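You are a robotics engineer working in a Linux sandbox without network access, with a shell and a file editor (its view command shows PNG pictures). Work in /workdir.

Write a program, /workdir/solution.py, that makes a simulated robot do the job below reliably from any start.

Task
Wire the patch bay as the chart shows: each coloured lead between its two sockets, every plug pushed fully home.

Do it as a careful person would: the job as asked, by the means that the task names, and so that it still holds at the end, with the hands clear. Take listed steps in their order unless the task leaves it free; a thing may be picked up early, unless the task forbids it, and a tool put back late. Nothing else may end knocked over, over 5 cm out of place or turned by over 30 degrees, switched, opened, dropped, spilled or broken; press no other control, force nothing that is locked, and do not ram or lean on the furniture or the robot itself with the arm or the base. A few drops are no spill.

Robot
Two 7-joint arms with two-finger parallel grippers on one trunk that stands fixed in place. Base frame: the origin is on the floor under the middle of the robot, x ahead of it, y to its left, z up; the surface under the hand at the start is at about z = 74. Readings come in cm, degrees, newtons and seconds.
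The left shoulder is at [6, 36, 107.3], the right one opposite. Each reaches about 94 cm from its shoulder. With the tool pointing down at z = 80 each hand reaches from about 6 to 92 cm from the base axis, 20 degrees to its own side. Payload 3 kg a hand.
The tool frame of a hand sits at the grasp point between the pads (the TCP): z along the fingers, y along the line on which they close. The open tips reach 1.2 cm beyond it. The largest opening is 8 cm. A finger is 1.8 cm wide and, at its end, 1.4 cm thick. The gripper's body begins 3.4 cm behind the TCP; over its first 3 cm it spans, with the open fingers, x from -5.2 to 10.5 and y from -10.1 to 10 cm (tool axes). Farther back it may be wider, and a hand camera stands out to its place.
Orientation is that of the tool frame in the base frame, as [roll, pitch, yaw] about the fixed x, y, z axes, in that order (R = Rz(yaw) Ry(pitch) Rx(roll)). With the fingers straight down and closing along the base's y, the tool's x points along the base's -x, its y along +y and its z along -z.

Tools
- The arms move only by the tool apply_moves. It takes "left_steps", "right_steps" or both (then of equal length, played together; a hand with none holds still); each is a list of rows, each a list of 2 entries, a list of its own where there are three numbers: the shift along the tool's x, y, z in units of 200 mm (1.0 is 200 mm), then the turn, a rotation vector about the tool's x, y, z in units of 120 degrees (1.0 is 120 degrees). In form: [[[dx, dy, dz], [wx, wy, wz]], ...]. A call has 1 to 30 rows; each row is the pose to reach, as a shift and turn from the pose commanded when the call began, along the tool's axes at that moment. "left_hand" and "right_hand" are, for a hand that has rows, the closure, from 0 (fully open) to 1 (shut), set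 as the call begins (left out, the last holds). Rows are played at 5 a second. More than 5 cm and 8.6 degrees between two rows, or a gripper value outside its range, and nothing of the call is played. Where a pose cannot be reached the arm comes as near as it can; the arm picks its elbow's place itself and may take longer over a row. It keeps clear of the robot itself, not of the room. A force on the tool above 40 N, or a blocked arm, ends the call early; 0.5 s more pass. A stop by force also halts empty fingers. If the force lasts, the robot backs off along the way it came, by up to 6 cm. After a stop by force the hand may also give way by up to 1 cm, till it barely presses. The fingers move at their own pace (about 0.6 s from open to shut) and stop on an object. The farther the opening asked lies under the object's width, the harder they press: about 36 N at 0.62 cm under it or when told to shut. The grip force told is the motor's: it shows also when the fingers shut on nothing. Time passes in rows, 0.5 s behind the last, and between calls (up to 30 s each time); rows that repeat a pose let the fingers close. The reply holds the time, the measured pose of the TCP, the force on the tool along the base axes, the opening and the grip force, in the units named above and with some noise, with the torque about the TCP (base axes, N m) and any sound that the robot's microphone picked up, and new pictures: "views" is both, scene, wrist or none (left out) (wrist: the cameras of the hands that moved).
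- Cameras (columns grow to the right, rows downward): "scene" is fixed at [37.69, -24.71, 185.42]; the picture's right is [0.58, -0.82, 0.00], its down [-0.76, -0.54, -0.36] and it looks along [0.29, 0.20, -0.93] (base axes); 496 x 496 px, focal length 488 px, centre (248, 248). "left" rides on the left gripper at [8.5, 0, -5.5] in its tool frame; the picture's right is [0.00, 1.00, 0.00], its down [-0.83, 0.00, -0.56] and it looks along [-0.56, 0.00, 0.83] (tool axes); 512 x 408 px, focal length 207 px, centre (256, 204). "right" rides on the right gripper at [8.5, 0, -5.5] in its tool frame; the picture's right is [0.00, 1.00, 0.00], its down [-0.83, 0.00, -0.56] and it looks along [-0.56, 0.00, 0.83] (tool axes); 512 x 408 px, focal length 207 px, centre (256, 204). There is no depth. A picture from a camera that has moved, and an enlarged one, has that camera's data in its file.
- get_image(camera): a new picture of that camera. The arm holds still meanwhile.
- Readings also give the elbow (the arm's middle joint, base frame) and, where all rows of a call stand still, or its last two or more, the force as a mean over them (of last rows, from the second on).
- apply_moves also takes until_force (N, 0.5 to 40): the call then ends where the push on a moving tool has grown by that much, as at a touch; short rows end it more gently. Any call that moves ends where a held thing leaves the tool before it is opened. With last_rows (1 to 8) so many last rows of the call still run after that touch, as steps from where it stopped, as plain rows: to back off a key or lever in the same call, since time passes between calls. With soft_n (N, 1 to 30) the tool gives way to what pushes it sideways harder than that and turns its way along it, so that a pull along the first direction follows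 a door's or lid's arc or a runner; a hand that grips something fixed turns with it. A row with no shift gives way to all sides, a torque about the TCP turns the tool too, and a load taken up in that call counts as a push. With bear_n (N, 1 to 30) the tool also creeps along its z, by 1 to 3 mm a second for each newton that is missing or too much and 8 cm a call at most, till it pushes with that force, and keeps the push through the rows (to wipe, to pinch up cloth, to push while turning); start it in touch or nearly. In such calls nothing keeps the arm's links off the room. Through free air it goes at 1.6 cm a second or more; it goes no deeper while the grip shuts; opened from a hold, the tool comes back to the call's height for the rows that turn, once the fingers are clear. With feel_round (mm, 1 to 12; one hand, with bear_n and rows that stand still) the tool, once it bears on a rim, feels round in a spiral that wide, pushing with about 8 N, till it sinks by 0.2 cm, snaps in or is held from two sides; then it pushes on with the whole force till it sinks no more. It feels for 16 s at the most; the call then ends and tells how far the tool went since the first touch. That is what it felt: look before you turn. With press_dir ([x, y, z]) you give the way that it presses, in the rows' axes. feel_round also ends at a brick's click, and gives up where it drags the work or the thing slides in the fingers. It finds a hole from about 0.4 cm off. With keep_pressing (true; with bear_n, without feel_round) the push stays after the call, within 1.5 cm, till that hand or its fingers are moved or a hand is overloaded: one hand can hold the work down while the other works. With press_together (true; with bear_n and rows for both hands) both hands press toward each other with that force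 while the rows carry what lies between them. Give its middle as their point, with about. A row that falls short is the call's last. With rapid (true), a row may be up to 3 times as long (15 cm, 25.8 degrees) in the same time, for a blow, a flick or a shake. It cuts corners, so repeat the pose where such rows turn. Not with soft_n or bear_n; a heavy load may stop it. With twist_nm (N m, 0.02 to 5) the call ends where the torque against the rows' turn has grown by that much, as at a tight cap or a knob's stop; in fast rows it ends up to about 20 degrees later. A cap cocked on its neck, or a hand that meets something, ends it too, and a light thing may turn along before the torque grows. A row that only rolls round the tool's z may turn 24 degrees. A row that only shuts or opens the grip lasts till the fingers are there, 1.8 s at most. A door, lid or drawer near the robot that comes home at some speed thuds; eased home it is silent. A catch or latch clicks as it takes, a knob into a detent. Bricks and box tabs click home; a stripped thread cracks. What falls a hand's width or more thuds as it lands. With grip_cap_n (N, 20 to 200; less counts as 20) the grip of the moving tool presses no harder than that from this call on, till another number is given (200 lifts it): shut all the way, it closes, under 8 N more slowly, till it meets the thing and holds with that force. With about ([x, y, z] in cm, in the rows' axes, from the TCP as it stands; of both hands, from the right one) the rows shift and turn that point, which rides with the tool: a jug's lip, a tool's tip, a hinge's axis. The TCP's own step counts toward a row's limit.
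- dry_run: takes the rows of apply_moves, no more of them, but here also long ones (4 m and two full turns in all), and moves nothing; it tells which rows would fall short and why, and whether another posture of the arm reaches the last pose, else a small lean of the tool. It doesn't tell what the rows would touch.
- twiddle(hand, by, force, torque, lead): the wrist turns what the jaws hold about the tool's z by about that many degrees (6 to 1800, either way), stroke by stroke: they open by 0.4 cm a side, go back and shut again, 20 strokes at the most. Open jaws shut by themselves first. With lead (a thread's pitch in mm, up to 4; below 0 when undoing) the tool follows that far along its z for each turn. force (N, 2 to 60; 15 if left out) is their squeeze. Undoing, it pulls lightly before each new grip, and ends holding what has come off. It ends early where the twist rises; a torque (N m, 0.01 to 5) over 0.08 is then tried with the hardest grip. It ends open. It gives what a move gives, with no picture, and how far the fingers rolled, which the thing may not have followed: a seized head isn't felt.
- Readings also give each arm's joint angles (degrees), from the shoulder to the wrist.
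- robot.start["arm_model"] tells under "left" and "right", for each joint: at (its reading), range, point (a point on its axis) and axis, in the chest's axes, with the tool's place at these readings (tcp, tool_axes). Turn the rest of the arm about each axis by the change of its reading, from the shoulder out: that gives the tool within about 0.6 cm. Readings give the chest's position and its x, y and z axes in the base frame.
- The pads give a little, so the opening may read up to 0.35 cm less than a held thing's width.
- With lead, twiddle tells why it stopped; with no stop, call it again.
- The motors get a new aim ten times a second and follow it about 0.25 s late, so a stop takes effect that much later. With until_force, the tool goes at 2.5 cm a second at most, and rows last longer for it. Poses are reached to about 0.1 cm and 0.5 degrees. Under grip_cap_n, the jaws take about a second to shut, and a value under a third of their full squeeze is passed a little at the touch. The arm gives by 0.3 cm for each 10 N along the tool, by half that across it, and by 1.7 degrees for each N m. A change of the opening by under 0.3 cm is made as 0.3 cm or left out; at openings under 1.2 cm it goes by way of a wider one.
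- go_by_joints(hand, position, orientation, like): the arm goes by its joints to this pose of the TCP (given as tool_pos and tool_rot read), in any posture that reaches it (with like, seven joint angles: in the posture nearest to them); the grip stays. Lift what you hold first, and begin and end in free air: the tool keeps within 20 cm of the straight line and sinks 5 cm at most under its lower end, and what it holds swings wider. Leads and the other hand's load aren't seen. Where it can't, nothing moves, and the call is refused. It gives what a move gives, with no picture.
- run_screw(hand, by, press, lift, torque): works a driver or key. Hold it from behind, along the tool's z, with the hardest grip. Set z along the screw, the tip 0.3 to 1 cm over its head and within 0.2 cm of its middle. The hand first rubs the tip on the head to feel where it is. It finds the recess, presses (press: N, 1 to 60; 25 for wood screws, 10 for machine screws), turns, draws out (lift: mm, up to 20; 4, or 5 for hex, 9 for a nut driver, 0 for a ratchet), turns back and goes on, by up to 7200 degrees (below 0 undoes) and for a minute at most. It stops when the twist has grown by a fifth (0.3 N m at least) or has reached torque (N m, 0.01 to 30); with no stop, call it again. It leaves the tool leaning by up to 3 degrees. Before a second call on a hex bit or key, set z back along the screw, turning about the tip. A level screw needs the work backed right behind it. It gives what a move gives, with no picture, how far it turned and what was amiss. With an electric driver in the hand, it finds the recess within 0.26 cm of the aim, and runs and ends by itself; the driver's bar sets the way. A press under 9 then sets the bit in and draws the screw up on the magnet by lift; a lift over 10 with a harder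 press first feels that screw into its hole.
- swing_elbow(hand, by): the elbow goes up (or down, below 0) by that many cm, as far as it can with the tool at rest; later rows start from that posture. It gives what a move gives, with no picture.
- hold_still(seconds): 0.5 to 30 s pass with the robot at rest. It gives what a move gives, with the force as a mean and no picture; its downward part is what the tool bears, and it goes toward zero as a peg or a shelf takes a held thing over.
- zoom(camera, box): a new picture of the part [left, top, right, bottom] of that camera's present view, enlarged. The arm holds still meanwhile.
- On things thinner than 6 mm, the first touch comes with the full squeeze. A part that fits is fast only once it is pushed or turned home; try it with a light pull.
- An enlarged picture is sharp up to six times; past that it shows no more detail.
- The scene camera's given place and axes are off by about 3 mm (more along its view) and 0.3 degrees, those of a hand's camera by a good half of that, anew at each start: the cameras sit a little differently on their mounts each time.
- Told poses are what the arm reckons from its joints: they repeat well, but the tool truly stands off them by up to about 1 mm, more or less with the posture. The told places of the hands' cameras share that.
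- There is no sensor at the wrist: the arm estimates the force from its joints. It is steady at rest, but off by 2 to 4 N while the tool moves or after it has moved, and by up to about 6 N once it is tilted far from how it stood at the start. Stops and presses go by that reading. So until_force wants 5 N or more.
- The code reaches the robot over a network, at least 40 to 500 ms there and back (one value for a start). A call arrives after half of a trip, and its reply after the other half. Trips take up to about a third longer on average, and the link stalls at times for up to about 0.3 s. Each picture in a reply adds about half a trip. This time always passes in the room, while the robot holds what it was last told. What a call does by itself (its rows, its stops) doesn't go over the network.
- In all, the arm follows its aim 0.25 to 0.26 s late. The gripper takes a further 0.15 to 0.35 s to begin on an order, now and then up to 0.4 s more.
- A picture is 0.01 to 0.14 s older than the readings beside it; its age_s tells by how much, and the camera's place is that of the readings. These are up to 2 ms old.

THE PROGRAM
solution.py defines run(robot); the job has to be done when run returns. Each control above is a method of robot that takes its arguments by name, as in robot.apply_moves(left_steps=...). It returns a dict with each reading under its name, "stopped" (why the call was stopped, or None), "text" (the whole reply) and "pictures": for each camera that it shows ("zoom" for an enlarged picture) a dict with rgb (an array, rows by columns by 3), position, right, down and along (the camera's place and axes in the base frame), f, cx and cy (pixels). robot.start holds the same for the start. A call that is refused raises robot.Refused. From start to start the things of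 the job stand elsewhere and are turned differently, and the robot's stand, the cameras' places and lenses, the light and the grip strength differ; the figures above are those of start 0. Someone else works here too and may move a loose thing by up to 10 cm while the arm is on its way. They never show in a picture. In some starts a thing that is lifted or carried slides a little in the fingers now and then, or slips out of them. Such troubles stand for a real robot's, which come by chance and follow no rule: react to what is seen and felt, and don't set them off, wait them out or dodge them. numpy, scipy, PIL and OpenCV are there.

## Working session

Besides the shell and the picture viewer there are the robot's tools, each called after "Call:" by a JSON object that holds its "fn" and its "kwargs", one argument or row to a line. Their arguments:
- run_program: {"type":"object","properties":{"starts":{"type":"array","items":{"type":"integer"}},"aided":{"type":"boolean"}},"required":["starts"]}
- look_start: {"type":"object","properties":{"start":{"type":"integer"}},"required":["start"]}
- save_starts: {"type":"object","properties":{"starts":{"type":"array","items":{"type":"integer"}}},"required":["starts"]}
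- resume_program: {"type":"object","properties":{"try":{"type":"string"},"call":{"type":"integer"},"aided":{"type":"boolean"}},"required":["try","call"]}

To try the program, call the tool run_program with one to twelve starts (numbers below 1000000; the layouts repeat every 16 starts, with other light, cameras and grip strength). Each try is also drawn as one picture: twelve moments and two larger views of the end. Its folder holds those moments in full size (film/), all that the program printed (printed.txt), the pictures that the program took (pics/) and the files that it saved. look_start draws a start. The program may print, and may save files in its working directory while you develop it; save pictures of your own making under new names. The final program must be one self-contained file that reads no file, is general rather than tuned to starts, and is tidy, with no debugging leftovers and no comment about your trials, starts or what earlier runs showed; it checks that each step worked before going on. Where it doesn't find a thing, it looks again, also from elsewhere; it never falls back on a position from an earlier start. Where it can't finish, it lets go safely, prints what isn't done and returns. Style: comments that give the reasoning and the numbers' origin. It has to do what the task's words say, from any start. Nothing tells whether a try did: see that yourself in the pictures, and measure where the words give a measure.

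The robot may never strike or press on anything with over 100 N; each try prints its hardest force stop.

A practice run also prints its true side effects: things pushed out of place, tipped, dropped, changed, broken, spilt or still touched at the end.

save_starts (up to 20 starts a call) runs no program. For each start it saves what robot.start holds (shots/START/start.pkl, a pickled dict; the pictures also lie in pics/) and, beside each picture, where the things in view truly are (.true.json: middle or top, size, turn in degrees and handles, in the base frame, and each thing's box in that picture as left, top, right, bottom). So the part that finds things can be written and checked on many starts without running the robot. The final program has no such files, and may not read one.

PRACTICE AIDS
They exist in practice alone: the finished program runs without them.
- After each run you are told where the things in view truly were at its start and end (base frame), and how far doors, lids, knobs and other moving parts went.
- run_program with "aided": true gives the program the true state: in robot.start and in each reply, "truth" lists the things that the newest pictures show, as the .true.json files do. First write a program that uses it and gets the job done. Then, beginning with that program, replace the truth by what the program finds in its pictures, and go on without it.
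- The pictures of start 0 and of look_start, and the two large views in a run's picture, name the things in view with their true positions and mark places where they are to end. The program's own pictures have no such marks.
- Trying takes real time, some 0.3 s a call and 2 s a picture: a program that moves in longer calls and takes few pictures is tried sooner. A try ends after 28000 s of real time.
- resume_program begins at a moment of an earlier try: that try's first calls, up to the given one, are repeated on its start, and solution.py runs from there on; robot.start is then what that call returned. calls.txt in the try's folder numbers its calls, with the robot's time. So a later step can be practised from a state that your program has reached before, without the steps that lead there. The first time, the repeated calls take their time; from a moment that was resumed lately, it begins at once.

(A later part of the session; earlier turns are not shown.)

Call:
{"fn": "run_program", "kwargs": {
  "starts": [16,17,18,19,20,21,22,23,24,25,26,27]
}}

```text
start 16: the program ran to its end; ended at 9 s after 11 calls; force stops 0; side effects: none; picture: runs/009_start16/film.png
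truly, at the start (base frame, cm): red patch lead middle [63.5, 25.5, 74.3]; red plug middle [52.3, 28.7, 74.7], turned -66.0 degrees; red plug middle [51.9, 24.5, 74.7], turned -88.0 degrees; blue patch lead middle [79.0, -49.1, 74.3]; blue plug middle [70.3, -41.5, 74.7], turned -20.0 degrees; blue plug middle [68.1, -45.1, 74.7], turned 50.0 degrees; yellow patch lead middle [69.8, -24.8, 74.3]; yellow plug middle [58.2, -23.5, 74.7], turned 62.0 degrees; yellow plug middle [58.5, -27.7, 74.7], turned 83.0 degrees; green patch lead middle [59.6, 38.9, 74.3]; green plug middle [47.9, 38.5, 74.7], turned 80.0 degrees; green plug middle [48.9, 34.4, 74.7], turned -66.0 degrees; orange patch lead middle [79.5, -33.0, 74.3]; orange plug middle [69.1, -30.2, 74.7], turned 97.0 degrees; orange plug middle [70.1, -34.3, 74.7], turned 98.0 degrees; purple patch lead middle [57.7, 14.4, 74.4]
truly, at the end (base frame, cm): red patch lead middle [63.5, 25.5, 74.3]; red plug middle [52.3, 28.7, 74.7], turned -66.0 degrees; red plug middle [51.9, 24.5, 74.7], turned -88.0 degrees; blue patch lead middle [79.0, -49.1, 74.3]; blue plug middle [70.3, -41.5, 74.7], turned -20.0 degrees; blue plug middle [68.1, -45.1, 74.7], turned 50.0 degrees; yellow patch lead middle [69.8, -24.8, 74.3]; yellow plug middle [58.2, -23.5, 74.7], turned 62.0 degrees; yellow plug middle [58.5, -27.7, 74.7], turned 83.0 degrees; green patch lead middle [59.6, 38.9, 74.3]; green plug middle [47.9, 38.5, 74.7], turned 80.0 degrees; green plug middle [48.9, 34.4, 74.7], turned -66.0 degrees; orange patch lead middle [79.5, -33.0, 74.3]; orange plug middle [69.1, -30.2, 74.7], turned 97.0 degrees; orange plug middle [70.1, -34.3, 74.7], turned 98.0 degrees; purple patch lead middle [57.7, 14.4, 74.4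]
 t 1.4 pos [52.01, 26.0, 98.96] rot [-179.8, -14.9, 179.8] F [1.2, -1.1, -2.0] M [0.36, 0.15, 0.03] w 8.0 g 0.0 q [10.8, 0.7, 0.4, 128.0, 3.3, 65.9, 9.3]
 t 1.4 pos [52.02, -32.02, 98.96] rot [-180.0, -14.9, -180.0] F [-1.0, 1.5, 0.7] M [-0.04, -0.13, 0.15] w 8.0 g 0.1 q [-0.1, -0.6, 4.6, 129.5, 1.3, 65.9, 3.9]
16.17908763885498

start 17: the program ran to its end; ended at 12 s after 11 calls; force stops 0; side effects: none; picture: runs/009_start17/film.png
truly, at the start (base frame, cm): red patch lead middle [81.1, 26.4, 74.3]; red plug middle [70.5, 27.5, 74.7], turned -82.0 degrees; red plug middle [70.6, 23.3, 74.7], turned -76.0 degrees; blue patch lead middle [57.9, -35.1, 74.3]; blue plug middle [46.7, -31.4, 74.7], turned -76.0 degrees; blue plug middle [47.5, -35.5, 74.7], turned 95.0 degrees; yellow patch lead middle [56.2, -24.1, 74.3]; yellow plug middle [46.3, -17.9, 74.7], turned 45.0 degrees; yellow plug middle [44.7, -21.8, 74.7], turned 48.0 degrees; green patch lead middle [79.0, 40.9, 74.3]; green plug middle [67.9, 37.0, 74.7], turned 98.0 degrees; green plug middle [70.1, 33.4, 74.7], turned -48.0 degrees; orange patch lead middle [75.1, -28.1, 74.3]; orange plug middle [63.7, -30.9, 74.7], turned 89.0 degrees; orange plug middle [65.5, -34.7, 74.7], turned 63.0 degrees; purple patch lead middle [65.3, 13.2, 74.3]
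truly, at the end (base frame, cm): red patch lead middle [81.1, 26.4, 74.3]; red plug middle [70.5, 27.5, 74.7], turned -82.0 degrees; red plug middle [70.6, 23.3, 74.7], turned -76.0 degrees; blue patch lead middle [57.9, -35.1, 74.3]; blue plug middle [46.7, -31.4, 74.7], turned -76.0 degrees; blue plug middle [47.5, -35.5, 74.7], turned 95.0 degrees; yellow patch lead middle [56.2, -24.1, 74.3]; yellow plug middle [46.3, -17.9, 74.7], turned 45.0 degrees; yellow plug middle [44.7, -21.8, 74.7], turned 48.0 degrees; green patch lead middle [79.0, 40.9, 74.3]; green plug middle [67.9, 37.0, 74.7], turned 98.0 degrees; green plug middle [70.1, 33.4, 74.7], turned -48.0 degrees; orange patch lead middle [75.1, -28.1, 74.3]; orange plug middle [63.7, -30.9, 74.7], turned 89.0 degrees; orange plug middle [65.5, -34.7, 74.7], turned 63.0 degrees; purple patch lead middle [65.3, 13.2, 74.3]
 t 1.8 pos [51.95, 25.99, 99.05] rot [179.9, -15.0, 179.9] F [0.8, 2.2, 0.7] M [-0.15, -0.08, 0.16] w 8.0 g 0.0 q [8.8, 0.7, 2.5, 127.9, 3.0, 66.2, 9.6]
 t 1.8 pos [51.89, -32.06, 99.05] rot [-180.0, -15.0, -180.0] F [1.3, 0.5, 0.8] M [0.03, 0.01, -0.07] w 8.0 g 0.0 q [2.0, -0.7, 2.5, 129.7, 1.2, 66.0, 3.8]
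18.87204599380493

start 18: the program ran to its end; ended at 8 s after 11 calls; force stops 0; side effects: none; picture: runs/009_start18/film.png
truly, at the start (base frame, cm): red patch lead middle [62.2, 31.6, 74.9]; red plug middle [50.8, 29.1, 74.7], turned 114.0 degrees; red plug middle [52.6, 25.4, 74.7], turned 113.0 degrees; blue patch lead middle [78.0, -39.8, 74.3]; blue plug middle [67.3, -35.2, 74.7], turned -20.0 degrees; blue plug middle [66.4, -39.3, 74.7], turned 67.0 degrees; yellow patch lead middle [80.6, -20.2, 74.3]; yellow plug middle [72.8, -17.6, 74.7], turned -54.0 degrees; yellow plug middle [71.7, -21.6, 74.7], turned 65.0 degrees; green patch lead middle [71.2, 31.6, 74.3]; green plug middle [60.8, 37.2, 74.7], turned 12.0 degrees; green plug middle [59.8, 33.1, 74.7], turned -105.0 degrees; orange patch lead middle [69.8, -29.6, 74.3]; orange plug middle [60.7, -22.2, 74.7], turned 38.0 degrees; orange plug middle [58.7, -25.9, 74.7], turned 50.0 degrees; purple patch lead middle [74.3, 20.7, 74.6]
truly, at the end (base frame, cm): red patch lead middle [62.2, 31.6, 74.9]; red plug middle [50.8, 29.1, 74.7], turned 114.0 degrees; red plug middle [52.6, 25.4, 74.7], turned 113.0 degrees; blue patch lead middle [78.0, -39.8, 74.3]; blue plug middle [67.3, -35.2, 74.7], turned -20.0 degrees; blue plug middle [66.4, -39.3, 74.7], turned 67.0 degrees; yellow patch lead middle [80.6, -20.2, 74.3]; yellow plug middle [72.8, -17.6, 74.7], turned -54.0 degrees; yellow plug middle [71.7, -21.6, 74.7], turned 65.0 degrees; green patch lead middle [71.2, 31.6, 74.3]; green plug middle [60.8, 37.2, 74.7], turned 12.0 degrees; green plug middle [59.8, 33.1, 74.7], turned -105.0 degrees; orange patch lead middle [69.8, -29.6, 74.3]; orange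 plug middle [60.7, -22.2, 74.7], turned 38.0 degrees; orange plug middle [58.7, -25.9, 74.7], turned 50.0 degrees; purple patch lead middle [74.3, 20.7, 74.6]
 t 1.0 pos [51.95, 26.05, 99.02] rot [-179.8, -14.8, -180.0] F [2.3, 0.2, -0.7] M [0.11, 0.27, -0.16] w 8.01 g 0.0 q [7.0, 0.6, 4.1, 128.1, 3.3, 65.9, 9.4]
 t 1.0 pos [51.91, -31.96, 99.01] rot [179.9, -15.1, -180.0] F [-0.4, 1.1, -1.2] M [0.0, 0.18, 0.02] w 8.01 g 0.1 q [3.8, -0.6, 0.8, 129.5, 1.4, 66.1, 3.8]
15.609310150146484

start 19: the program ran to its end; ended at 11 s after 11 calls; force stops 0; side effects: none; picture: runs/009_start19/film.png
truly, at the start (base frame, cm): red patch lead middle [57.2, 24.5, 74.7]; red plug middle [46.3, 20.2, 74.7], turned 120.0 degrees; red plug middle [48.6, 16.7, 74.7], turned 121.0 degrees; blue patch lead middle [57.5, -29.2, 74.3]; blue plug middle [46.7, -30.9, 74.7], turned 24.0 degrees; blue plug middle [48.2, -34.9, 74.7], turned 103.0 degrees; yellow patch lead middle [73.6, -24.6, 74.3]; yellow plug middle [64.0, -22.5, 74.7], turned -18.0 degrees; yellow plug middle [63.9, -26.7, 74.7], turned 62.0 degrees; green patch lead middle [78.9, 36.0, 74.3]; green plug middle [68.9, 42.0, 74.7], turned 48.0 degrees; green plug middle [67.4, 38.1, 74.7], turned -99.0 degrees; orange patch lead middle [75.1, -37.4, 74.3]; orange plug middle [64.8, -31.9, 74.7], turned 32.0 degrees; orange plug middle [63.6, -35.9, 74.7], turned 59.0 degrees; purple patch lead middle [68.8, 21.6, 74.3]
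truly, at the end (base frame, cm): red patch lead middle [57.2, 24.5, 74.7]; red plug middle [46.3, 20.2, 74.7], turned 120.0 degrees; red plug middle [48.6, 16.7, 74.7], turned 121.0 degrees; blue patch lead middle [57.5, -29.2, 74.3]; blue plug middle [46.7, -30.9, 74.7], turned 24.0 degrees; blue plug middle [48.2, -34.9, 74.7], turned 103.0 degrees; yellow patch lead middle [73.6, -24.6, 74.3]; yellow plug middle [64.0, -22.5, 74.7], turned -18.0 degrees; yellow plug middle [63.9, -26.7, 74.7], turned 62.0 degrees; green patch lead middle [78.9, 36.0, 74.3]; green plug middle [68.9, 42.0, 74.7], turned 48.0 degrees; green plug middle [67.4, 38.1, 74.7], turned -99.0 degrees; orange patch lead middle [75.1, -37.4, 74.3]; orange plug middle [64.8, -31.9, 74.7], turned 32.0 degrees; orange plug middle [63.6, -35.9, 74.7], turned 59.0 degrees; purple patch lead middle [68.8, 21.6, 74.3]
 t 1.9 pos [51.91, 25.94, 98.99] rot [-179.9, -15.0, 180.0] F [-0.2, 2.2, -1.1] M [-0.31, -0.01, -0.02] w 8.01 g 0.1 q [10.7, 0.6, 0.6, 128.1, 3.3, 66.0, 9.6]
 t 1.9 pos [52.0, -31.94, 99.08] rot [179.8, -14.7, -179.7] F [0.3, -0.3, -0.9] M [-0.1, 0.1, 0.0] w 8.01 g 0.0 q [4.0, -0.8, 0.5, 129.7, 1.4, 65.8, 3.6]
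15.929129838943481

start 20: the program ran to its end; ended at 11 s after 11 calls; force stops 0; side effects: none; picture: runs/009_start20/film.png
truly, at the start (base frame, cm): red patch lead middle [54.7, 24.6, 74.5]; red plug middle [43.2, 23.1, 74.7], turned 109.0 degrees; red plug middle [44.8, 19.1, 74.7], turned -60.0 degrees; blue patch lead middle [76.1, -48.2, 74.3]; blue plug middle [66.2, -42.5, 74.7], turned 49.0 degrees; blue plug middle [64.5, -46.3, 74.7], turned 62.0 degrees; yellow patch lead middle [58.4, -16.8, 74.3]; yellow plug middle [48.2, -11.1, 74.7], turned -106.0 degrees; yellow plug middle [46.9, -15.0, 74.7], turned 69.0 degrees; green patch lead middle [77.7, 37.2, 74.3]; green plug middle [66.0, 37.8, 74.7], turned 75.0 degrees; green plug middle [66.6, 33.6, 74.7], turned -71.0 degrees; orange patch lead middle [63.8, -21.8, 74.4]; orange plug middle [52.5, -23.4, 74.7], turned -156.0 degrees; orange plug middle [53.1, -26.8, 74.7], turned -73.0 degrees; purple patch lead middle [66.8, 23.9, 74.3]
truly, at the end (base frame, cm): red patch lead middle [54.7, 24.6, 74.5]; red plug middle [43.2, 23.1, 74.7], turned 109.0 degrees; red plug middle [44.8, 19.1, 74.7], turned -60.0 degrees; blue patch lead middle [76.1, -48.2, 74.3]; blue plug middle [66.2, -42.5, 74.7], turned 49.0 degrees; blue plug middle [64.5, -46.3, 74.7], turned 62.0 degrees; yellow patch lead middle [58.4, -16.8, 74.3]; yellow plug middle [48.2, -11.1, 74.7], turned -106.0 degrees; yellow plug middle [46.9, -15.0, 74.7], turned 69.0 degrees; green patch lead middle [77.7, 37.2, 74.3]; green plug middle [66.0, 37.8, 74.7], turned 75.0 degrees; green plug middle [66.6, 33.6, 74.7], turned -71.0 degrees; orange patch lead middle [63.8, -21.8, 74.4]; orange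 plug middle [52.5, -23.4, 74.7], turned -156.0 degrees; orange plug middle [53.1, -26.8, 74.7], turned -73.0 degrees; purple patch lead middle [66.8, 23.9, 74.3]
 t 2.2 pos [52.01, 25.95, 98.99] rot [-179.8, -14.7, 179.7] F [0.2, 1.7, -0.2] M [-0.04, 0.18, 0.02] w 8.01 g 0.0 q [7.1, 0.7, 4.2, 128.1, 3.2, 65.8, 9.3]
 t 2.2 pos [51.98, -31.99, 98.98] rot [179.9, -14.8, 179.9] F [-0.4, 1.5, 1.6] M [-0.08, -0.04, 0.16] w 8.01 g 0.1 q [1.3, -0.6, 3.2, 129.6, 1.4, 65.8, 3.9]
16.37792682647705

start 21: the program ran to its end; ended at 12 s after 11 calls; force stops 0; side effects: none; picture: runs/009_start21/film.png
truly, at the start (base frame, cm): red patch lead middle [55.9, 16.6, 74.3]; red plug middle [47.3, 16.5, 74.7], turned -105.0 degrees; red plug middle [45.7, 12.6, 74.7], turned 59.0 degrees; blue patch lead middle [82.1, -48.6, 74.3]; blue plug middle [70.6, -47.2, 74.7], turned 14.0 degrees; blue plug middle [70.8, -51.4, 74.7], turned 84.0 degrees; yellow patch lead middle [60.8, -31.7, 74.3]; yellow plug middle [50.2, -26.8, 74.7], turned 43.0 degrees; yellow plug middle [49.1, -30.9, 74.7], turned 64.0 degrees; green patch lead middle [75.5, 31.1, 74.3]; green plug middle [65.7, 37.5, 74.7], turned 46.0 degrees; green plug middle [64.1, 33.6, 74.7], turned -101.0 degrees; orange patch lead middle [78.0, -38.5, 74.3]; orange plug middle [66.6, -35.9, 74.7], turned 55.0 degrees; orange plug middle [66.4, -40.1, 74.7], turned 76.0 degrees; purple patch lead middle [71.5, 14.9, 74.3]
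truly, at the end (base frame, cm): red patch lead middle [55.9, 16.6, 74.3]; red plug middle [47.3, 16.5, 74.7], turned -105.0 degrees; red plug middle [45.7, 12.6, 74.7], turned 59.0 degrees; blue patch lead middle [82.1, -48.6, 74.3]; blue plug middle [70.6, -47.2, 74.7], turned 14.0 degrees; yellow patch lead middle [60.8, -31.7, 74.3]; yellow plug middle [50.2, -26.8, 74.7], turned 43.0 degrees; yellow plug middle [49.1, -30.9, 74.7], turned 64.0 degrees; green patch lead middle [75.5, 31.1, 74.3]; green plug middle [65.7, 37.5, 74.7], turned 46.0 degrees; green plug middle [64.1, 33.6, 74.7], turned -101.0 degrees; orange patch lead middle [78.0, -38.5, 74.3]; orange plug middle [66.6, -35.9, 74.7], turned 55.0 degrees; orange plug middle [66.4, -40.1, 74.7], turned 76.0 degrees; purple patch lead middle [71.5, 14.9, 74.3]; purple plug middle [60.0, 16.8, 74.7], turned -24.0 degrees
 t 1.7 pos [51.92, 26.0, 99.0] rot [-179.8, -14.7, 179.8] F [0.4, 0.8, 1.0] M [-0.11, -0.07, 0.22] w 8.0 g 0.0 q [12.5, 0.5, -1.3, 128.3, 3.3, 65.7, 9.3]
 t 1.7 pos [52.02, -32.01, 98.98] rot [-179.9, -14.8, 179.7] F [0.0, 1.5, 0.9] M [-0.21, -0.1, 0.16] w 8.0 g 0.0 q [-2.6, -0.7, 7.2, 129.6, 1.3, 65.8, 4.1]
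19.537906408309937

start 22: the program ran to its end; ended at 10 s after 11 calls; force stops 0; side effects: none; picture: runs/009_start22/film.png
truly, at the start (base frame, cm): red patch lead middle [63.8, 20.3, 74.4]; red plug middle [53.5, 25.8, 74.7], turned 58.0 degrees; red plug middle [52.3, 21.9, 74.7], turned -105.0 degrees; blue patch lead middle [71.4, -37.9, 74.3]; blue plug middle [60.0, -35.6, 74.7], turned 9.0 degrees; blue plug middle [60.0, -39.8, 74.7], turned 80.0 degrees; yellow patch lead middle [66.9, -10.0, 74.3]; yellow plug middle [55.4, -8.3, 74.7], turned -70.0 degrees; yellow plug middle [55.5, -12.5, 74.7], turned 63.0 degrees; green patch lead middle [73.4, 36.7, 74.3]; green plug middle [63.8, 43.4, 74.7], turned 43.0 degrees; green plug middle [62.1, 39.6, 74.7], turned -103.0 degrees; orange patch lead middle [74.5, -23.5, 74.3]; orange plug middle [62.9, -24.6, 74.7], turned 73.0 degrees; orange plug middle [64.1, -28.7, 74.7], turned 95.0 degrees; purple patch lead middle [64.8, 15.6, 74.4]
truly, at the end (base frame, cm): red patch lead middle [63.8, 20.3, 74.4]; red plug middle [53.5, 25.8, 74.7], turned 58.0 degrees; red plug middle [52.3, 21.9, 74.7], turned -105.0 degrees; blue patch lead middle [71.4, -37.9, 74.3]; blue plug middle [60.0, -35.6, 74.7], turned 9.0 degrees; blue plug middle [60.0, -39.8, 74.7], turned 80.0 degrees; yellow patch lead middle [66.9, -10.0, 74.3]; yellow plug middle [55.4, -8.3, 74.7], turned -70.0 degrees; yellow plug middle [55.5, -12.5, 74.7], turned 63.0 degrees; green patch lead middle [73.4, 36.7, 74.3]; green plug middle [63.8, 43.4, 74.7], turned 43.0 degrees; green plug middle [62.1, 39.6, 74.7], turned -103.0 degrees; orange patch lead middle [74.5, -23.5, 74.3]; orange plug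 middle [62.9, -24.6, 74.7], turned 73.0 degrees; orange plug middle [64.1, -28.7, 74.7], turned 95.0 degrees; purple patch lead middle [64.8, 15.6, 74.4]
 t 1.5 pos [51.97, 26.06, 99.01] rot [-179.9, -15.0, -180.0] F [0.0, -1.2, -1.4] M [0.09, 0.01, -0.2] w 8.0 g 0.0 q [14.3, 0.7, -3.2, 128.0, 3.2, 66.0, 9.4]
 t 1.5 pos [52.0, -31.95, 99.03] rot [-179.9, -14.7, 179.9] F [-0.6, 0.2, -1.3] M [-0.18, -0.13, -0.02] w 8.0 g 0.1 q [1.9, -0.7, 2.7, 129.7, 1.2, 65.7, 4.1]
17.78355121612549

start 23: the program ran to its end; ended at 11 s after 11 calls; force stops 0; side effects: none; picture: runs/009_start23/film.png
truly, at the start (base frame, cm): red patch lead middle [76.6, 31.5, 74.3]; red plug middle [68.1, 39.5, 74.7], turned 13.0 degrees; red plug middle [65.8, 35.9, 74.7], turned -113.0 degrees; blue patch lead middle [74.1, -29.9, 74.3]; blue plug middle [62.5, -29.1, 74.7], turned 17.0 degrees; blue plug middle [62.9, -33.2, 74.7], turned 87.0 degrees; yellow patch lead middle [69.3, -14.8, 74.3]; yellow plug middle [57.9, -12.7, 74.7], turned 73.0 degrees; yellow plug middle [57.9, -16.9, 74.7], turned 79.0 degrees; green patch lead middle [59.5, 41.1, 74.3]; green plug middle [47.8, 41.6, 74.7], turned 72.0 degrees; green plug middle [48.4, 37.5, 74.7], turned -58.0 degrees; orange patch lead middle [73.6, -21.3, 74.3]; orange plug middle [62.0, -20.1, 74.7], turned 62.0 degrees; orange plug middle [62.3, -24.3, 74.7], turned 83.0 degrees; purple patch lead middle [53.8, 10.5, 74.3]
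truly, at the end (base frame, cm): red patch lead middle [76.6, 31.5, 74.3]; red plug middle [68.1, 39.5, 74.7], turned 13.0 degrees; red plug middle [65.8, 35.9, 74.7], turned -113.0 degrees; blue patch lead middle [74.1, -29.9, 74.3]; blue plug middle [62.5, -29.1, 74.7], turned 17.0 degrees; blue plug middle [62.9, -33.2, 74.7], turned 87.0 degrees; yellow patch lead middle [69.3, -14.8, 74.3]; yellow plug middle [57.9, -12.7, 74.7], turned 73.0 degrees; yellow plug middle [57.9, -16.9, 74.7], turned 79.0 degrees; green patch lead middle [59.5, 41.1, 74.3]; green plug middle [48.4, 37.5, 74.7], turned -58.0 degrees; orange patch lead middle [73.6, -21.3, 74.3]; orange plug middle [62.0, -20.1, 74.7], turned 62.0 degrees; orange plug middle [62.3, -24.3, 74.7], turned 83.0 degrees; purple patch lead middle [53.8, 10.5, 74.3]; purple plug middle [45.4, 18.6, 74.7], turned 45.0 degrees
 t 1.6 pos [51.95, 25.97, 99.03] rot [-179.9, -14.9, 179.9] F [0.7, -1.8, 1.6] M [0.09, -0.02, 0.02] w 8.0 g 0.1 q [12.5, 0.6, -1.3, 128.1, 3.2, 65.9, 9.4]
 t 1.6 pos [52.01, -32.05, 98.97] rot [179.9, -14.9, 180.0] F [-0.3, -0.5, -1.2] M [-0.07, -0.1, 0.0] w 8.0 g 0.1 q [7.9, -0.6, -3.4, 129.6, 1.4, 65.9, 3.8]
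18.903740644454956

start 24: the program ran to its end; ended at 9 s after 11 calls; force stops 0; side effects: none; picture: runs/009_start24/film.png
truly, at the start (base frame, cm): red patch lead middle [82.5, 33.3, 74.3]; red plug middle [71.0, 34.3, 74.7], turned -55.0 degrees; red plug middle [71.3, 30.1, 74.7], turned -77.0 degrees; blue patch lead middle [82.9, -31.8, 74.3]; blue plug middle [71.6, -34.4, 74.7], turned 34.0 degrees; blue plug middle [73.2, -38.3, 74.7], turned 104.0 degrees; yellow patch lead middle [76.0, -16.5, 74.3]; yellow plug middle [64.4, -17.8, 74.7], turned 105.0 degrees; yellow plug middle [65.6, -21.8, 74.7], turned 104.0 degrees; green patch lead middle [61.2, 40.2, 74.3]; green plug middle [49.7, 38.4, 74.7], turned 87.0 degrees; green plug middle [51.1, 34.5, 74.7], turned -59.0 degrees; orange patch lead middle [65.0, -27.2, 74.3]; orange plug middle [53.7, -24.4, 74.7], turned 54.0 degrees; orange plug middle [53.4, -28.5, 74.7], turned 75.0 degrees; purple patch lead middle [60.5, 19.5, 74.3]
truly, at the end (base frame, cm): red patch lead middle [82.5, 33.3, 74.3]; red plug middle [71.0, 34.3, 74.7], turned -55.0 degrees; red plug middle [71.3, 30.1, 74.7], turned -77.0 degrees; blue patch lead middle [82.9, -31.8, 74.3]; blue plug middle [71.6, -34.4, 74.7], turned 34.0 degrees; blue plug middle [73.2, -38.3, 74.7], turned 104.0 degrees; yellow patch lead middle [76.0, -16.5, 74.3]; yellow plug middle [64.4, -17.8, 74.7], turned 105.0 degrees; yellow plug middle [65.6, -21.8, 74.7], turned 104.0 degrees; green patch lead middle [61.2, 40.2, 74.3]; green plug middle [49.7, 38.4, 74.7], turned 87.0 degrees; green plug middle [51.1, 34.5, 74.7], turned -59.0 degrees; orange patch lead middle [65.0, -27.2, 74.3]; orange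 plug middle [53.7, -24.4, 74.7], turned 54.0 degrees; orange plug middle [53.4, -28.5, 74.7], turned 75.0 degrees; purple patch lead middle [60.5, 19.5, 74.3]
 t 1.4 pos [51.93, 26.06, 98.98] rot [-179.9, -15.1, -180.0] F [1.0, 0.0, 0.5] M [-0.04, 0.02, 0.03] w 8.0 g 0.0 q [14.2, 0.7, -3.1, 128.0, 3.3, 66.1, 9.4]
 t 1.4 pos [52.0, -32.0, 98.98] rot [179.9, -15.0, -180.0] F [-0.8, -0.3, -0.4] M [0.07, 0.05, -0.22] w 8.0 g 0.2 q [1.4, -0.5, 3.1, 129.4, 1.4, 66.0, 3.7]
14.398775100708008

start 25: the program ran to its end; ended at 9 s after 11 calls; force stops 0; side effects: none; picture: runs/009_start25/film.png
truly, at the start (base frame, cm): red patch lead middle [75.8, 18.2, 74.4]; red plug middle [64.2, 18.7, 74.7], turned -170.0 degrees; red plug middle [64.8, 14.4, 74.7], turned -66.0 degrees; blue patch lead middle [67.9, -53.4, 74.3]; blue plug middle [56.3, -53.2, 74.7], turned 20.0 degrees; blue plug middle [57.0, -57.3, 74.7], turned 90.0 degrees; yellow patch lead middle [54.6, -29.8, 74.3]; yellow plug middle [47.2, -20.6, 74.7], turned -26.0 degrees; yellow plug middle [45.1, -24.2, 74.7], turned 55.0 degrees; green patch lead middle [63.9, 18.1, 74.3]; green plug middle [52.5, 20.7, 74.7], turned 53.0 degrees; green plug middle [52.4, 16.5, 74.7], turned 63.0 degrees; orange patch lead middle [57.5, -41.1, 74.3]; orange plug middle [45.8, -41.3, 74.7], turned 69.0 degrees; orange plug middle [46.7, -45.4, 74.7], turned 90.0 degrees; purple patch lead middle [60.1, 8.1, 74.3]
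truly, at the end (base frame, cm): red patch lead middle [75.8, 18.2, 74.4]; red plug middle [64.2, 18.7, 74.7], turned -170.0 degrees; red plug middle [64.8, 14.4, 74.7], turned -66.0 degrees; blue patch lead middle [67.9, -53.4, 74.3]; blue plug middle [56.3, -53.2, 74.7], turned 20.0 degrees; blue plug middle [57.0, -57.3, 74.7], turned 90.0 degrees; yellow patch lead middle [54.6, -29.8, 74.3]; yellow plug middle [47.2, -20.6, 74.7], turned -26.0 degrees; yellow plug middle [45.1, -24.2, 74.7], turned 55.0 degrees; green patch lead middle [63.9, 18.1, 74.3]; green plug middle [52.5, 20.7, 74.7], turned 53.0 degrees; green plug middle [52.4, 16.5, 74.7], turned 63.0 degrees; orange patch lead middle [57.5, -41.1, 74.3]; orange plug middle [45.8, -41.3, 74.7], turned 69.0 degrees; orange plug middle [46.7, -45.4, 74.7], turned 90.0 degrees; purple patch lead middle [60.1, 8.1, 74.3]
 t 1.4 pos [51.98, 25.99, 99.06] rot [-179.7, -14.8, -179.9] F [2.3, 0.7, 1.2] M [0.05, 0.06, 0.01] w 8.0 g 0.1 q [10.7, 0.5, 0.4, 128.1, 3.4, 65.9, 9.5]
 t 1.4 pos [52.0, -31.99, 98.96] rot [179.9, -15.1, 179.9] F [-0.7, 0.0, -0.8] M [-0.17, 0.05, 0.08] w 8.0 g 0.1 q [1.7, -0.5, 2.8, 129.5, 1.5, 66.0, 3.9]
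16.668562173843384

start 26: the program ran to its end; ended at 10 s after 11 calls; force stops 0; side effects: none; picture: runs/009_start26/film.png
truly, at the start (base frame, cm): red patch lead middle [59.6, 11.7, 74.4]; red plug middle [48.5, 11.1, 74.7], turned 87.0 degrees; red plug middle [48.8, 7.0, 74.7], turned 93.0 degrees; blue patch lead middle [57.7, -41.5, 74.3]; blue plug middle [47.1, -37.9, 74.7], turned 23.0 degrees; blue plug middle [46.6, -42.1, 74.7], turned 75.0 degrees; yellow patch lead middle [57.3, -25.2, 74.3]; yellow plug middle [46.2, -22.8, 74.7], turned -4.0 degrees; yellow plug middle [47.9, -26.6, 74.7], turned 107.0 degrees; green patch lead middle [64.3, 23.7, 74.3]; green plug middle [52.7, 25.0, 74.7], turned 72.0 degrees; green plug middle [53.0, 20.9, 74.7], turned -74.0 degrees; orange patch lead middle [75.4, -43.8, 74.3]; orange plug middle [65.9, -37.0, 74.7], turned 40.0 degrees; orange plug middle [64.1, -40.8, 74.7], turned 3.0 degrees; purple patch lead middle [69.4, 14.7, 74.3]
truly, at the end (base frame, cm): red patch lead middle [59.6, 11.7, 74.4]; red plug middle [48.5, 11.1, 74.7], turned 87.0 degrees; red plug middle [48.8, 7.0, 74.7], turned 93.0 degrees; blue patch lead middle [57.7, -41.5, 74.3]; blue plug middle [47.1, -37.9, 74.7], turned 23.0 degrees; blue plug middle [46.6, -42.1, 74.7], turned 75.0 degrees; yellow patch lead middle [57.3, -25.2, 74.3]; yellow plug middle [46.2, -22.8, 74.7], turned -4.0 degrees; yellow plug middle [47.9, -26.6, 74.7], turned 107.0 degrees; green patch lead middle [64.3, 23.7, 74.3]; green plug middle [52.7, 25.0, 74.7], turned 72.0 degrees; green plug middle [53.0, 20.9, 74.7], turned -74.0 degrees; orange patch lead middle [75.4, -43.8, 74.3]; orange plug middle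 [65.9, -37.0, 74.7], turned 40.0 degrees; orange plug middle [64.1, -40.8, 74.7], turned 3.0 degrees; purple patch lead middle [69.4, 14.7, 74.3]
 t 1.6 pos [51.97, 26.03, 98.98] rot [-179.8, -14.8, -179.9] F [1.7, -1.1, -0.7] M [0.2, 0.23, 0.09] w 8.0 g 0.0 q [8.8, 0.5, 2.4, 128.2, 3.3, 65.8, 9.5]
 t 1.6 pos [51.98, -31.99, 98.9] rot [179.9, -15.1, -179.9] F [-0.2, 0.0, 0.8] M [0.03, -0.02, 0.12] w 8.0 g 0.1 q [0.6, -0.5, 4.0, 129.5, 1.4, 66.0, 3.8]
17.388239860534668

start 27: the program ran to its end; ended at 12 s after 11 calls; force stops 0; side effects: none; picture: runs/009_start27/film.png
truly, at the start (base frame, cm): red patch lead middle [66.2, 20.6, 74.3]; red plug middle [54.9, 23.4, 74.7], turned -59.0 degrees; red plug middle [54.7, 19.2, 74.7], turned -83.0 degrees; blue patch lead middle [56.5, -32.4, 74.3]; blue plug middle [44.9, -31.4, 74.7], turned 71.0 degrees; blue plug middle [45.3, -35.6, 74.7], turned 74.0 degrees; yellow patch lead middle [56.5, -19.4, 74.3]; yellow plug middle [45.0, -21.1, 74.7], turned -20.0 degrees; yellow plug middle [46.3, -25.1, 74.7], turned 96.0 degrees; green patch lead middle [73.7, 30.9, 74.3]; green plug middle [62.7, 34.7, 74.7], turned 60.0 degrees; green plug middle [62.1, 30.5, 74.7], turned -87.0 degrees; orange patch lead middle [66.9, -32.9, 74.4]; orange plug middle [56.4, -27.9, 74.7], turned 71.0 degrees; orange plug middle [55.3, -32.1, 74.7], turned 140.0 degrees; purple patch lead middle [79.0, 13.1, 74.3]
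truly, at the end (base frame, cm): red patch lead middle [66.2, 20.6, 74.3]; red plug middle [54.9, 23.4, 74.7], turned -59.0 degrees; red plug middle [54.7, 19.2, 74.7], turned -83.0 degrees; blue patch lead middle [56.5, -32.4, 74.3]; blue plug middle [44.9, -31.4, 74.7], turned 71.0 degrees; blue plug middle [45.3, -35.6, 74.7], turned 74.0 degrees; yellow patch lead middle [56.5, -19.4, 74.3]; yellow plug middle [45.0, -21.1, 74.7], turned -20.0 degrees; yellow plug middle [46.3, -25.1, 74.7], turned 96.0 degrees; green patch lead middle [73.7, 30.9, 74.3]; green plug middle [62.7, 34.7, 74.7], turned 60.0 degrees; green plug middle [62.1, 30.5, 74.7], turned -87.0 degrees; orange patch lead middle [66.9, -32.9, 74.4]; orange plug middle [56.4, -27.9, 74.7], turned 71.0 degrees; orange plug middle [55.3, -32.1, 74.7], turned 140.0 degrees; purple patch lead middle [79.0, 13.1, 74.3]
 t 1.6 pos [52.01, 26.04, 98.99] rot [-180.0, -15.1, -180.0] F [0.2, 0.3, -0.1] M [0.1, 0.12, -0.03] w 7.99 g 0.0 q [10.9, 0.9, 0.3, 127.8, 3.1, 66.2, 9.5]
 t 1.6 pos [52.0, -31.97, 98.99] rot [-179.9, -14.8, -179.8] F [-0.2, -0.2, 0.7] M [-0.04, -0.06, 0.05] w 7.99 g 0.0 q [3.3, -0.6, 1.2, 129.6, 1.2, 65.8, 3.7]
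17.997749090194702
```

```bash
ls /workdir/runs
```

```text
002_start4
003_start4
004_start4
005_start4
006_start4
007_start4
008_start4
009_start16
009_start17
009_start18
009_start19
009_start20
009_start21
009_start22
009_start23
009_start24
009_start25
009_start26
009_start27
```

```bash
cd /workdir; ls; cat base.py; cat e3.py; cat e7.py; cat mont.py; ls runs; ls runs/009_start16
```

```text
base.py
e1.py
e2.py
e3.py
e4.py
e5.py
e6.py
e7.py
m1.py
m2.py
mont.py
pics
runs
shots
solution.py
start0
summ.py
v
import numpy as np, pickle, time
from scipy.spatial.transform import Rotation as Rot
from PIL import Image
np.set_printoptions(precision=2,suppress=True,linewidth=160)

def unit(v):
    v=np.asarray(v,float); return v/np.linalg.norm(v)
def frame(z,y):
    z=unit(z); y=np.asarray(y,float); y=unit(y-z*(y@z)); return np.column_stack([np.cross(y,z),y,z])
DOWN=frame([0,0,-1],[0,1,0])
def rot(axis,deg): return Rot.from_rotvec(unit(axis)*np.radians(deg)).as_matrix()
class Bot:
    def __init__(s,robot):
        s.r=robot; s.last=dict(robot.start); s.n=0
    def upd(s,rep):
        for k,v in rep.items(): s.last[k]=v
        return rep
    def pose(s,h):
        return np.array(s.last[h+'_tool_pos'],float),Rot.from_euler('xyz',s.last[h+'_tool_rot'],degrees=True).as_matrix()
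    def rows(s,h,pts,step=4.0,turn=8.0):
        p0,R0=s.pose(h); out=[]; pa,Ra=p0,R0
        for p,R in pts:
            p=np.asarray(p,float)
            w=Rot.from_matrix(Ra.T@R).as_rotvec()
            n=max(1,int(np.ceil(max(np.linalg.norm(p-pa)/step,np.degrees(np.linalg.norm(w))/turn))))
            for i in range(1,n+1):
                out.append((pa+(p-pa)*i/n,Ra@Rot.from_rotvec(w*i/n).as_matrix()))
            pa,Ra=p,R
        return out
    def enc(s,h,poses):
        p0,R0=s.pose(h)
        return [[(R0.T@(p-p0)/20).tolist(),(np.degrees(Rot.from_matrix(R0.T@R).as_rotvec())/120).tolist()] for p,R in poses]
    def go(s,h,p,R=None,step=4.0,turn=8.0,grip=None,hold=0,**kw):
        if R is None: R=s.pose(h)[1]
        poses=s.rows(h,[(p,R)],step,turn); poses+= [poses[-1]]*hold
        while poses:
            k=20 if len(poses)>30 or turn*len(poses)>170 and len(poses)>20 else 30
            a={h+'_steps':s.enc(h,poses[:k])}
            if grip is not None: a[h+'_hand']=grip
            rep=s.upd(s.r.apply_moves(**a,**kw)); poses=poses[k:]
            if rep['stopped']: print('STOP',rep['stopped']); break
        return rep
    def grip(s,h,w,n=1,**kw):
        return s.upd(s.r.apply_moves(**{h+'_steps':[[[0,0,0],[0,0,0]]]*n,h+'_hand':float(np.clip(1-w/8,0,1))},**kw))
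    def show(s,h,tag=''):
        l=s.last; print(tag,'t',l['time'],'pos',l[h+'_tool_pos'],'rot',l[h+'_tool_rot'],'F',l[h+'_force'],'M',l[h+'_moment'],'w',l[h+'_gripper_width'],'g',l[h+'_grasp_force'],'q',l[h+'_joint angles'])
    def pic(s,cam,name,box=None):
        rep=s.r.get_image(camera=cam) if box is None else s.r.zoom(camera=cam,box=list(box))
        s.upd(rep)
        p=rep['pictures'][cam if box is None else 'zoom']
        q=dict(p); q['read']={k:v for k,v in s.last.items() if k not in('pictures','arm_model')}
        pickle.dump(q,open(name+'.pkl','wb')); Image.fromarray(p['rgb']).save(name+'.png')
        return p
    def zoom_at(s,cam,name,P,half):
        if cam=='scene': c=s.scene
        else:
            p,R=s.pose(cam); c=dict(position=p+R@[8.5,0,-5.5],right=R@[0,1,0],down=R@[-.827,0,-.562],along=R@[-.562,0,.827],f=206.8,cx=256,cy=204)
        u,v=proj(c,P)
        W,H=(496,496) if cam=='scene' else (512,408)
        u=np.clip(u,half,W-half); v=np.clip(v,half,H-half)
        return s.pic(cam,name,[int(u-half),int(v-half),int(u+half),int(v+half)])
def proj(c,P):
    d=np.asarray(P,float)-c['position']; z=d@c['along']
    return np.stack([c['cx']+c['f']*(d@c['right'])/z,c['cy']+c['f']*(d@c['down'])/z],-1)
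def ray(c,uv):
    uv=np.asarray(uv,float)
    return np.asarray(c['along'])+((uv[...,0]-c['cx'])/c['f'])[...,None]*c['right']+((uv[...,1]-c['cy'])/c['f'])[...,None]*c['down']
def onplane(c,uv,z):
    r=ray(c,uv); return c['position']+r*((z-c['position'][2])/r[...,2])[...,None]
def path(p0,R0,pts,step,turn):
    out=[]; pa,Ra=p0,R0
    for p,R in pts:
        p=np.asarray(p,float); w=Rot.from_matrix(Ra.T@R).as_rotvec()
        n=max(1,int(np.ceil(max(np.linalg.norm(p-pa)/step,np.degrees(np.linalg.norm(w))/turn))))
        out+=[(pa+(p-pa)*i/n,Ra@Rot.from_rotvec(w*i/n).as_matrix()) for i in range(1,n+1)]
        pa,Ra=p,R
    return out
def mv(b,goals,step=4.5,turn=8.0,grips=None,hold=0,**kw):
    P={h:path(*b.pose(h),pts,step,turn) for h,pts in goals.items()}
    n=max(map(len,P.values()))+hold
    for h in P: P[h]+=[P[h][-1]]*(n-len(P[h]))
    k=0
    while k<n:
        m=n-k if n-k<=22 else 20
        a={h+'_steps':b.enc(h,P[h][k:k+m]) for h in P}
        for h,w in (grips or {}).items(): a[h+'_hand']=float(np.clip(1-w/8,0,1))
        rep=b.upd(b.r.apply_moves(**a,**kw)); k+=m
        if rep['stopped']: print('STOP',rep['stopped']); break
    return rep
def flat(a): return frame([0,0,-1],np.cross([0,0,-1],a))
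def tr(b,name):
    return [(t['name'],t['centre'],t.get('tilt'),t.get('corners')) for t in b.last.get('truth',[]) if name in t['name']]
def handover(b,g,t,H,tag):
    s=1 if g=='left' else -1; q=.7071
    Rg=frame([0,-s*q,-q],[s,0,0]); A=Rg[:,0]; Rt=frame(A,[-s,0,0])
    G=H+Rg[:,2]*.7-A*(1.4+2.2)
    mv(b,{g:[(H,Rg)],t:[(G-A*14,Rt)]},grips={t:4}); b.show(g); b.show(t)
    b.pic(t,tag+'a')
    mv(b,{t:[(G-A*5,Rt)]},step=3); b.pic(t,tag+'b')
    mv(b,{t:[(G,Rt)]},step=1.5); b.show(t); b.pic(t,tag+'c'); b.pic(g,tag+'d')
    b.grip(t,0); b.show(t,'took'); b.show(g)
    b.grip(g,3); b.show(t,'released')
    mv(b,{g:[(H-Rg[:,2]*8,Rg)]}); b.pic(t,tag+'e'); b.pic(g,tag+'f')
    return G,Rg,Rt
def run(robot):
    b=Bot(robot); b.scene=robot.start['pictures']['scene']
    t=time.time()
    a=unit([-.99,-.135,0]); C=np.array([66.6,33.7,74.7])
    P=C+a*(0.65+1.4); P[2]=75.4; R=flat(a)
    mv(b,{'left':[(P+[0,0,6],R)],'right':[([45,-30,105],flat([0,-1,0]))]},grips={'left':2.4})
    mv(b,{'left':[(P,R)]},step=2); b.show('left'); b.pic('left','p0')
    b.grip('left',0); b.show('left','closed')
    mv(b,{'left':[(P+[0,0,10],R),([62,30,116],R),([42,5,116],flat([0,1,0]))]},step=3); b.show('left'); b.pic('scene','p1')
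    H=np.array([52,2,96.])
    G,Rg,Rt=handover(b,'left','right',H,'q')
    S=np.array([63.23,0.5,79.02])
    mv(b,{'left':[([48,28,105],DOWN)],'right':[(G+[0,-2,0],Rt)]})
    mv(b,{'right':[(S+[0,0,5.2+3],DOWN)]},step=3); b.show('right')
    b.pic('right','r0'); b.pic('right','r1',[176,170,336,330]); b.zoom_at('scene','r2',S+[0,0,4],90)
    print(tr(b,'green'))
    print(time.time()-t)
def ori(yaw,pitch=0,roll=0):
    return rot([0,0,1],yaw)@DOWN@rot([0,1,0],pitch)@rot([1,0,0],roll)
def run(robot):
    b=Bot(robot)
    t=time.time()
    for h in ('left','right'): pickle.dump(robot.start['pictures'][h],open('start_'+h+'.pkl','wb'))
    mv(b,{'left':[([52,26,99],ori(0,15))],'right':[([52,-32,99],ori(0,15))]}); b.show('left'); b.show('right')
    for h in ('left','right'):
        b.pic(h,h+'_side'); b.pic(h,h+'_sidez',[96,40,416,295])
    mv(b,{'left':[([50,1,96],ori(0,-15))],'right':[([50,-34,99],ori(0,15))]})
    b.pic('left','left_bay')
    mv(b,{'left':[([50,30,99],ori(0,15))],'right':[([50,-5,96],ori(0,-15))]})
    b.pic('right','right_bay')
    mv(b,{'right':[([62,-3,90],ori(0,0))]})
    b.pic('right','right_near')
    print(time.time()-t)
import sys
from PIL import Image
# mont.py out cols size files...
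out,cols,size=sys.argv[1],int(sys.argv[2]),int(sys.argv[3]); fs=sys.argv[4:]
from PIL import ImageDraw
rows=(len(fs)+cols-1)//cols
ims=[]
for f in fs:
    im=Image.open(f).convert('RGB'); s=size/max(im.size); ims.append(im.resize((int(im.width*s),int(im.height*s)),Image.LANCZOS))
H=max(i.height for i in ims)
M=Image.new('RGB',(cols*size,rows*H))
for i,(f,im) in enumerate(zip(fs,ims)):
    ImageDraw.Draw(im).text((3,3),f.split('/')[-1],fill=(255,255,0))
    M.paste(im,((i%cols)*size,(i//cols)*H))
M.save(out)
002_start4
003_start4
004_start4
005_start4
006_start4
007_start4
008_start4
009_start16
009_start17
009_start18
009_start19
009_start20
009_start21
009_start22
009_start23
009_start24
009_start25
009_start26
009_start27
calls.txt
film
film.png
left_bay.pkl
left_bay.png
left_side.pkl
left_side.png
left_sidez.pkl
left_sidez.png
pics
printed.txt
right_bay.pkl
right_bay.png
right_near.pkl
right_near.png
right_side.pkl
right_side.png
right_sidez.pkl
right_sidez.png
solution.py
start_left.pkl
start_right.pkl
```

View /workdir/start0/pics/000_scene.png

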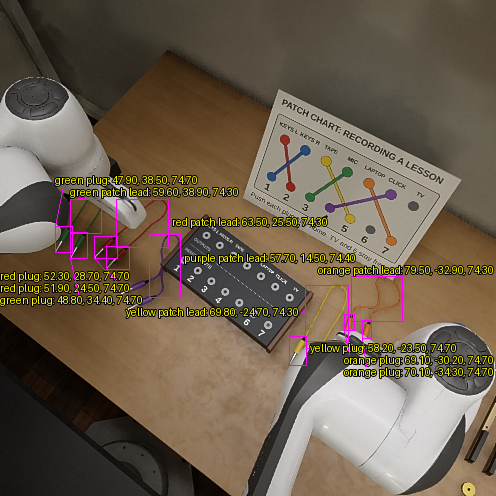

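```bash
cd /workdir; python mont.py v/a.png 3 512 $(for s in 16 17 18 19; do echo runs/009_start$s/left_side.png runs/009_start$s/left_bay.png runs/009_start$s/right_side.png; done); python mont.py v/b.png 3 512 $(for s in 20 21 22 23; do echo runs/009_start$s/left_sidez.png runs/009_start$s/right_near.png runs/009_start$s/right_sidez.png; done)
```

```text
(no output)
```

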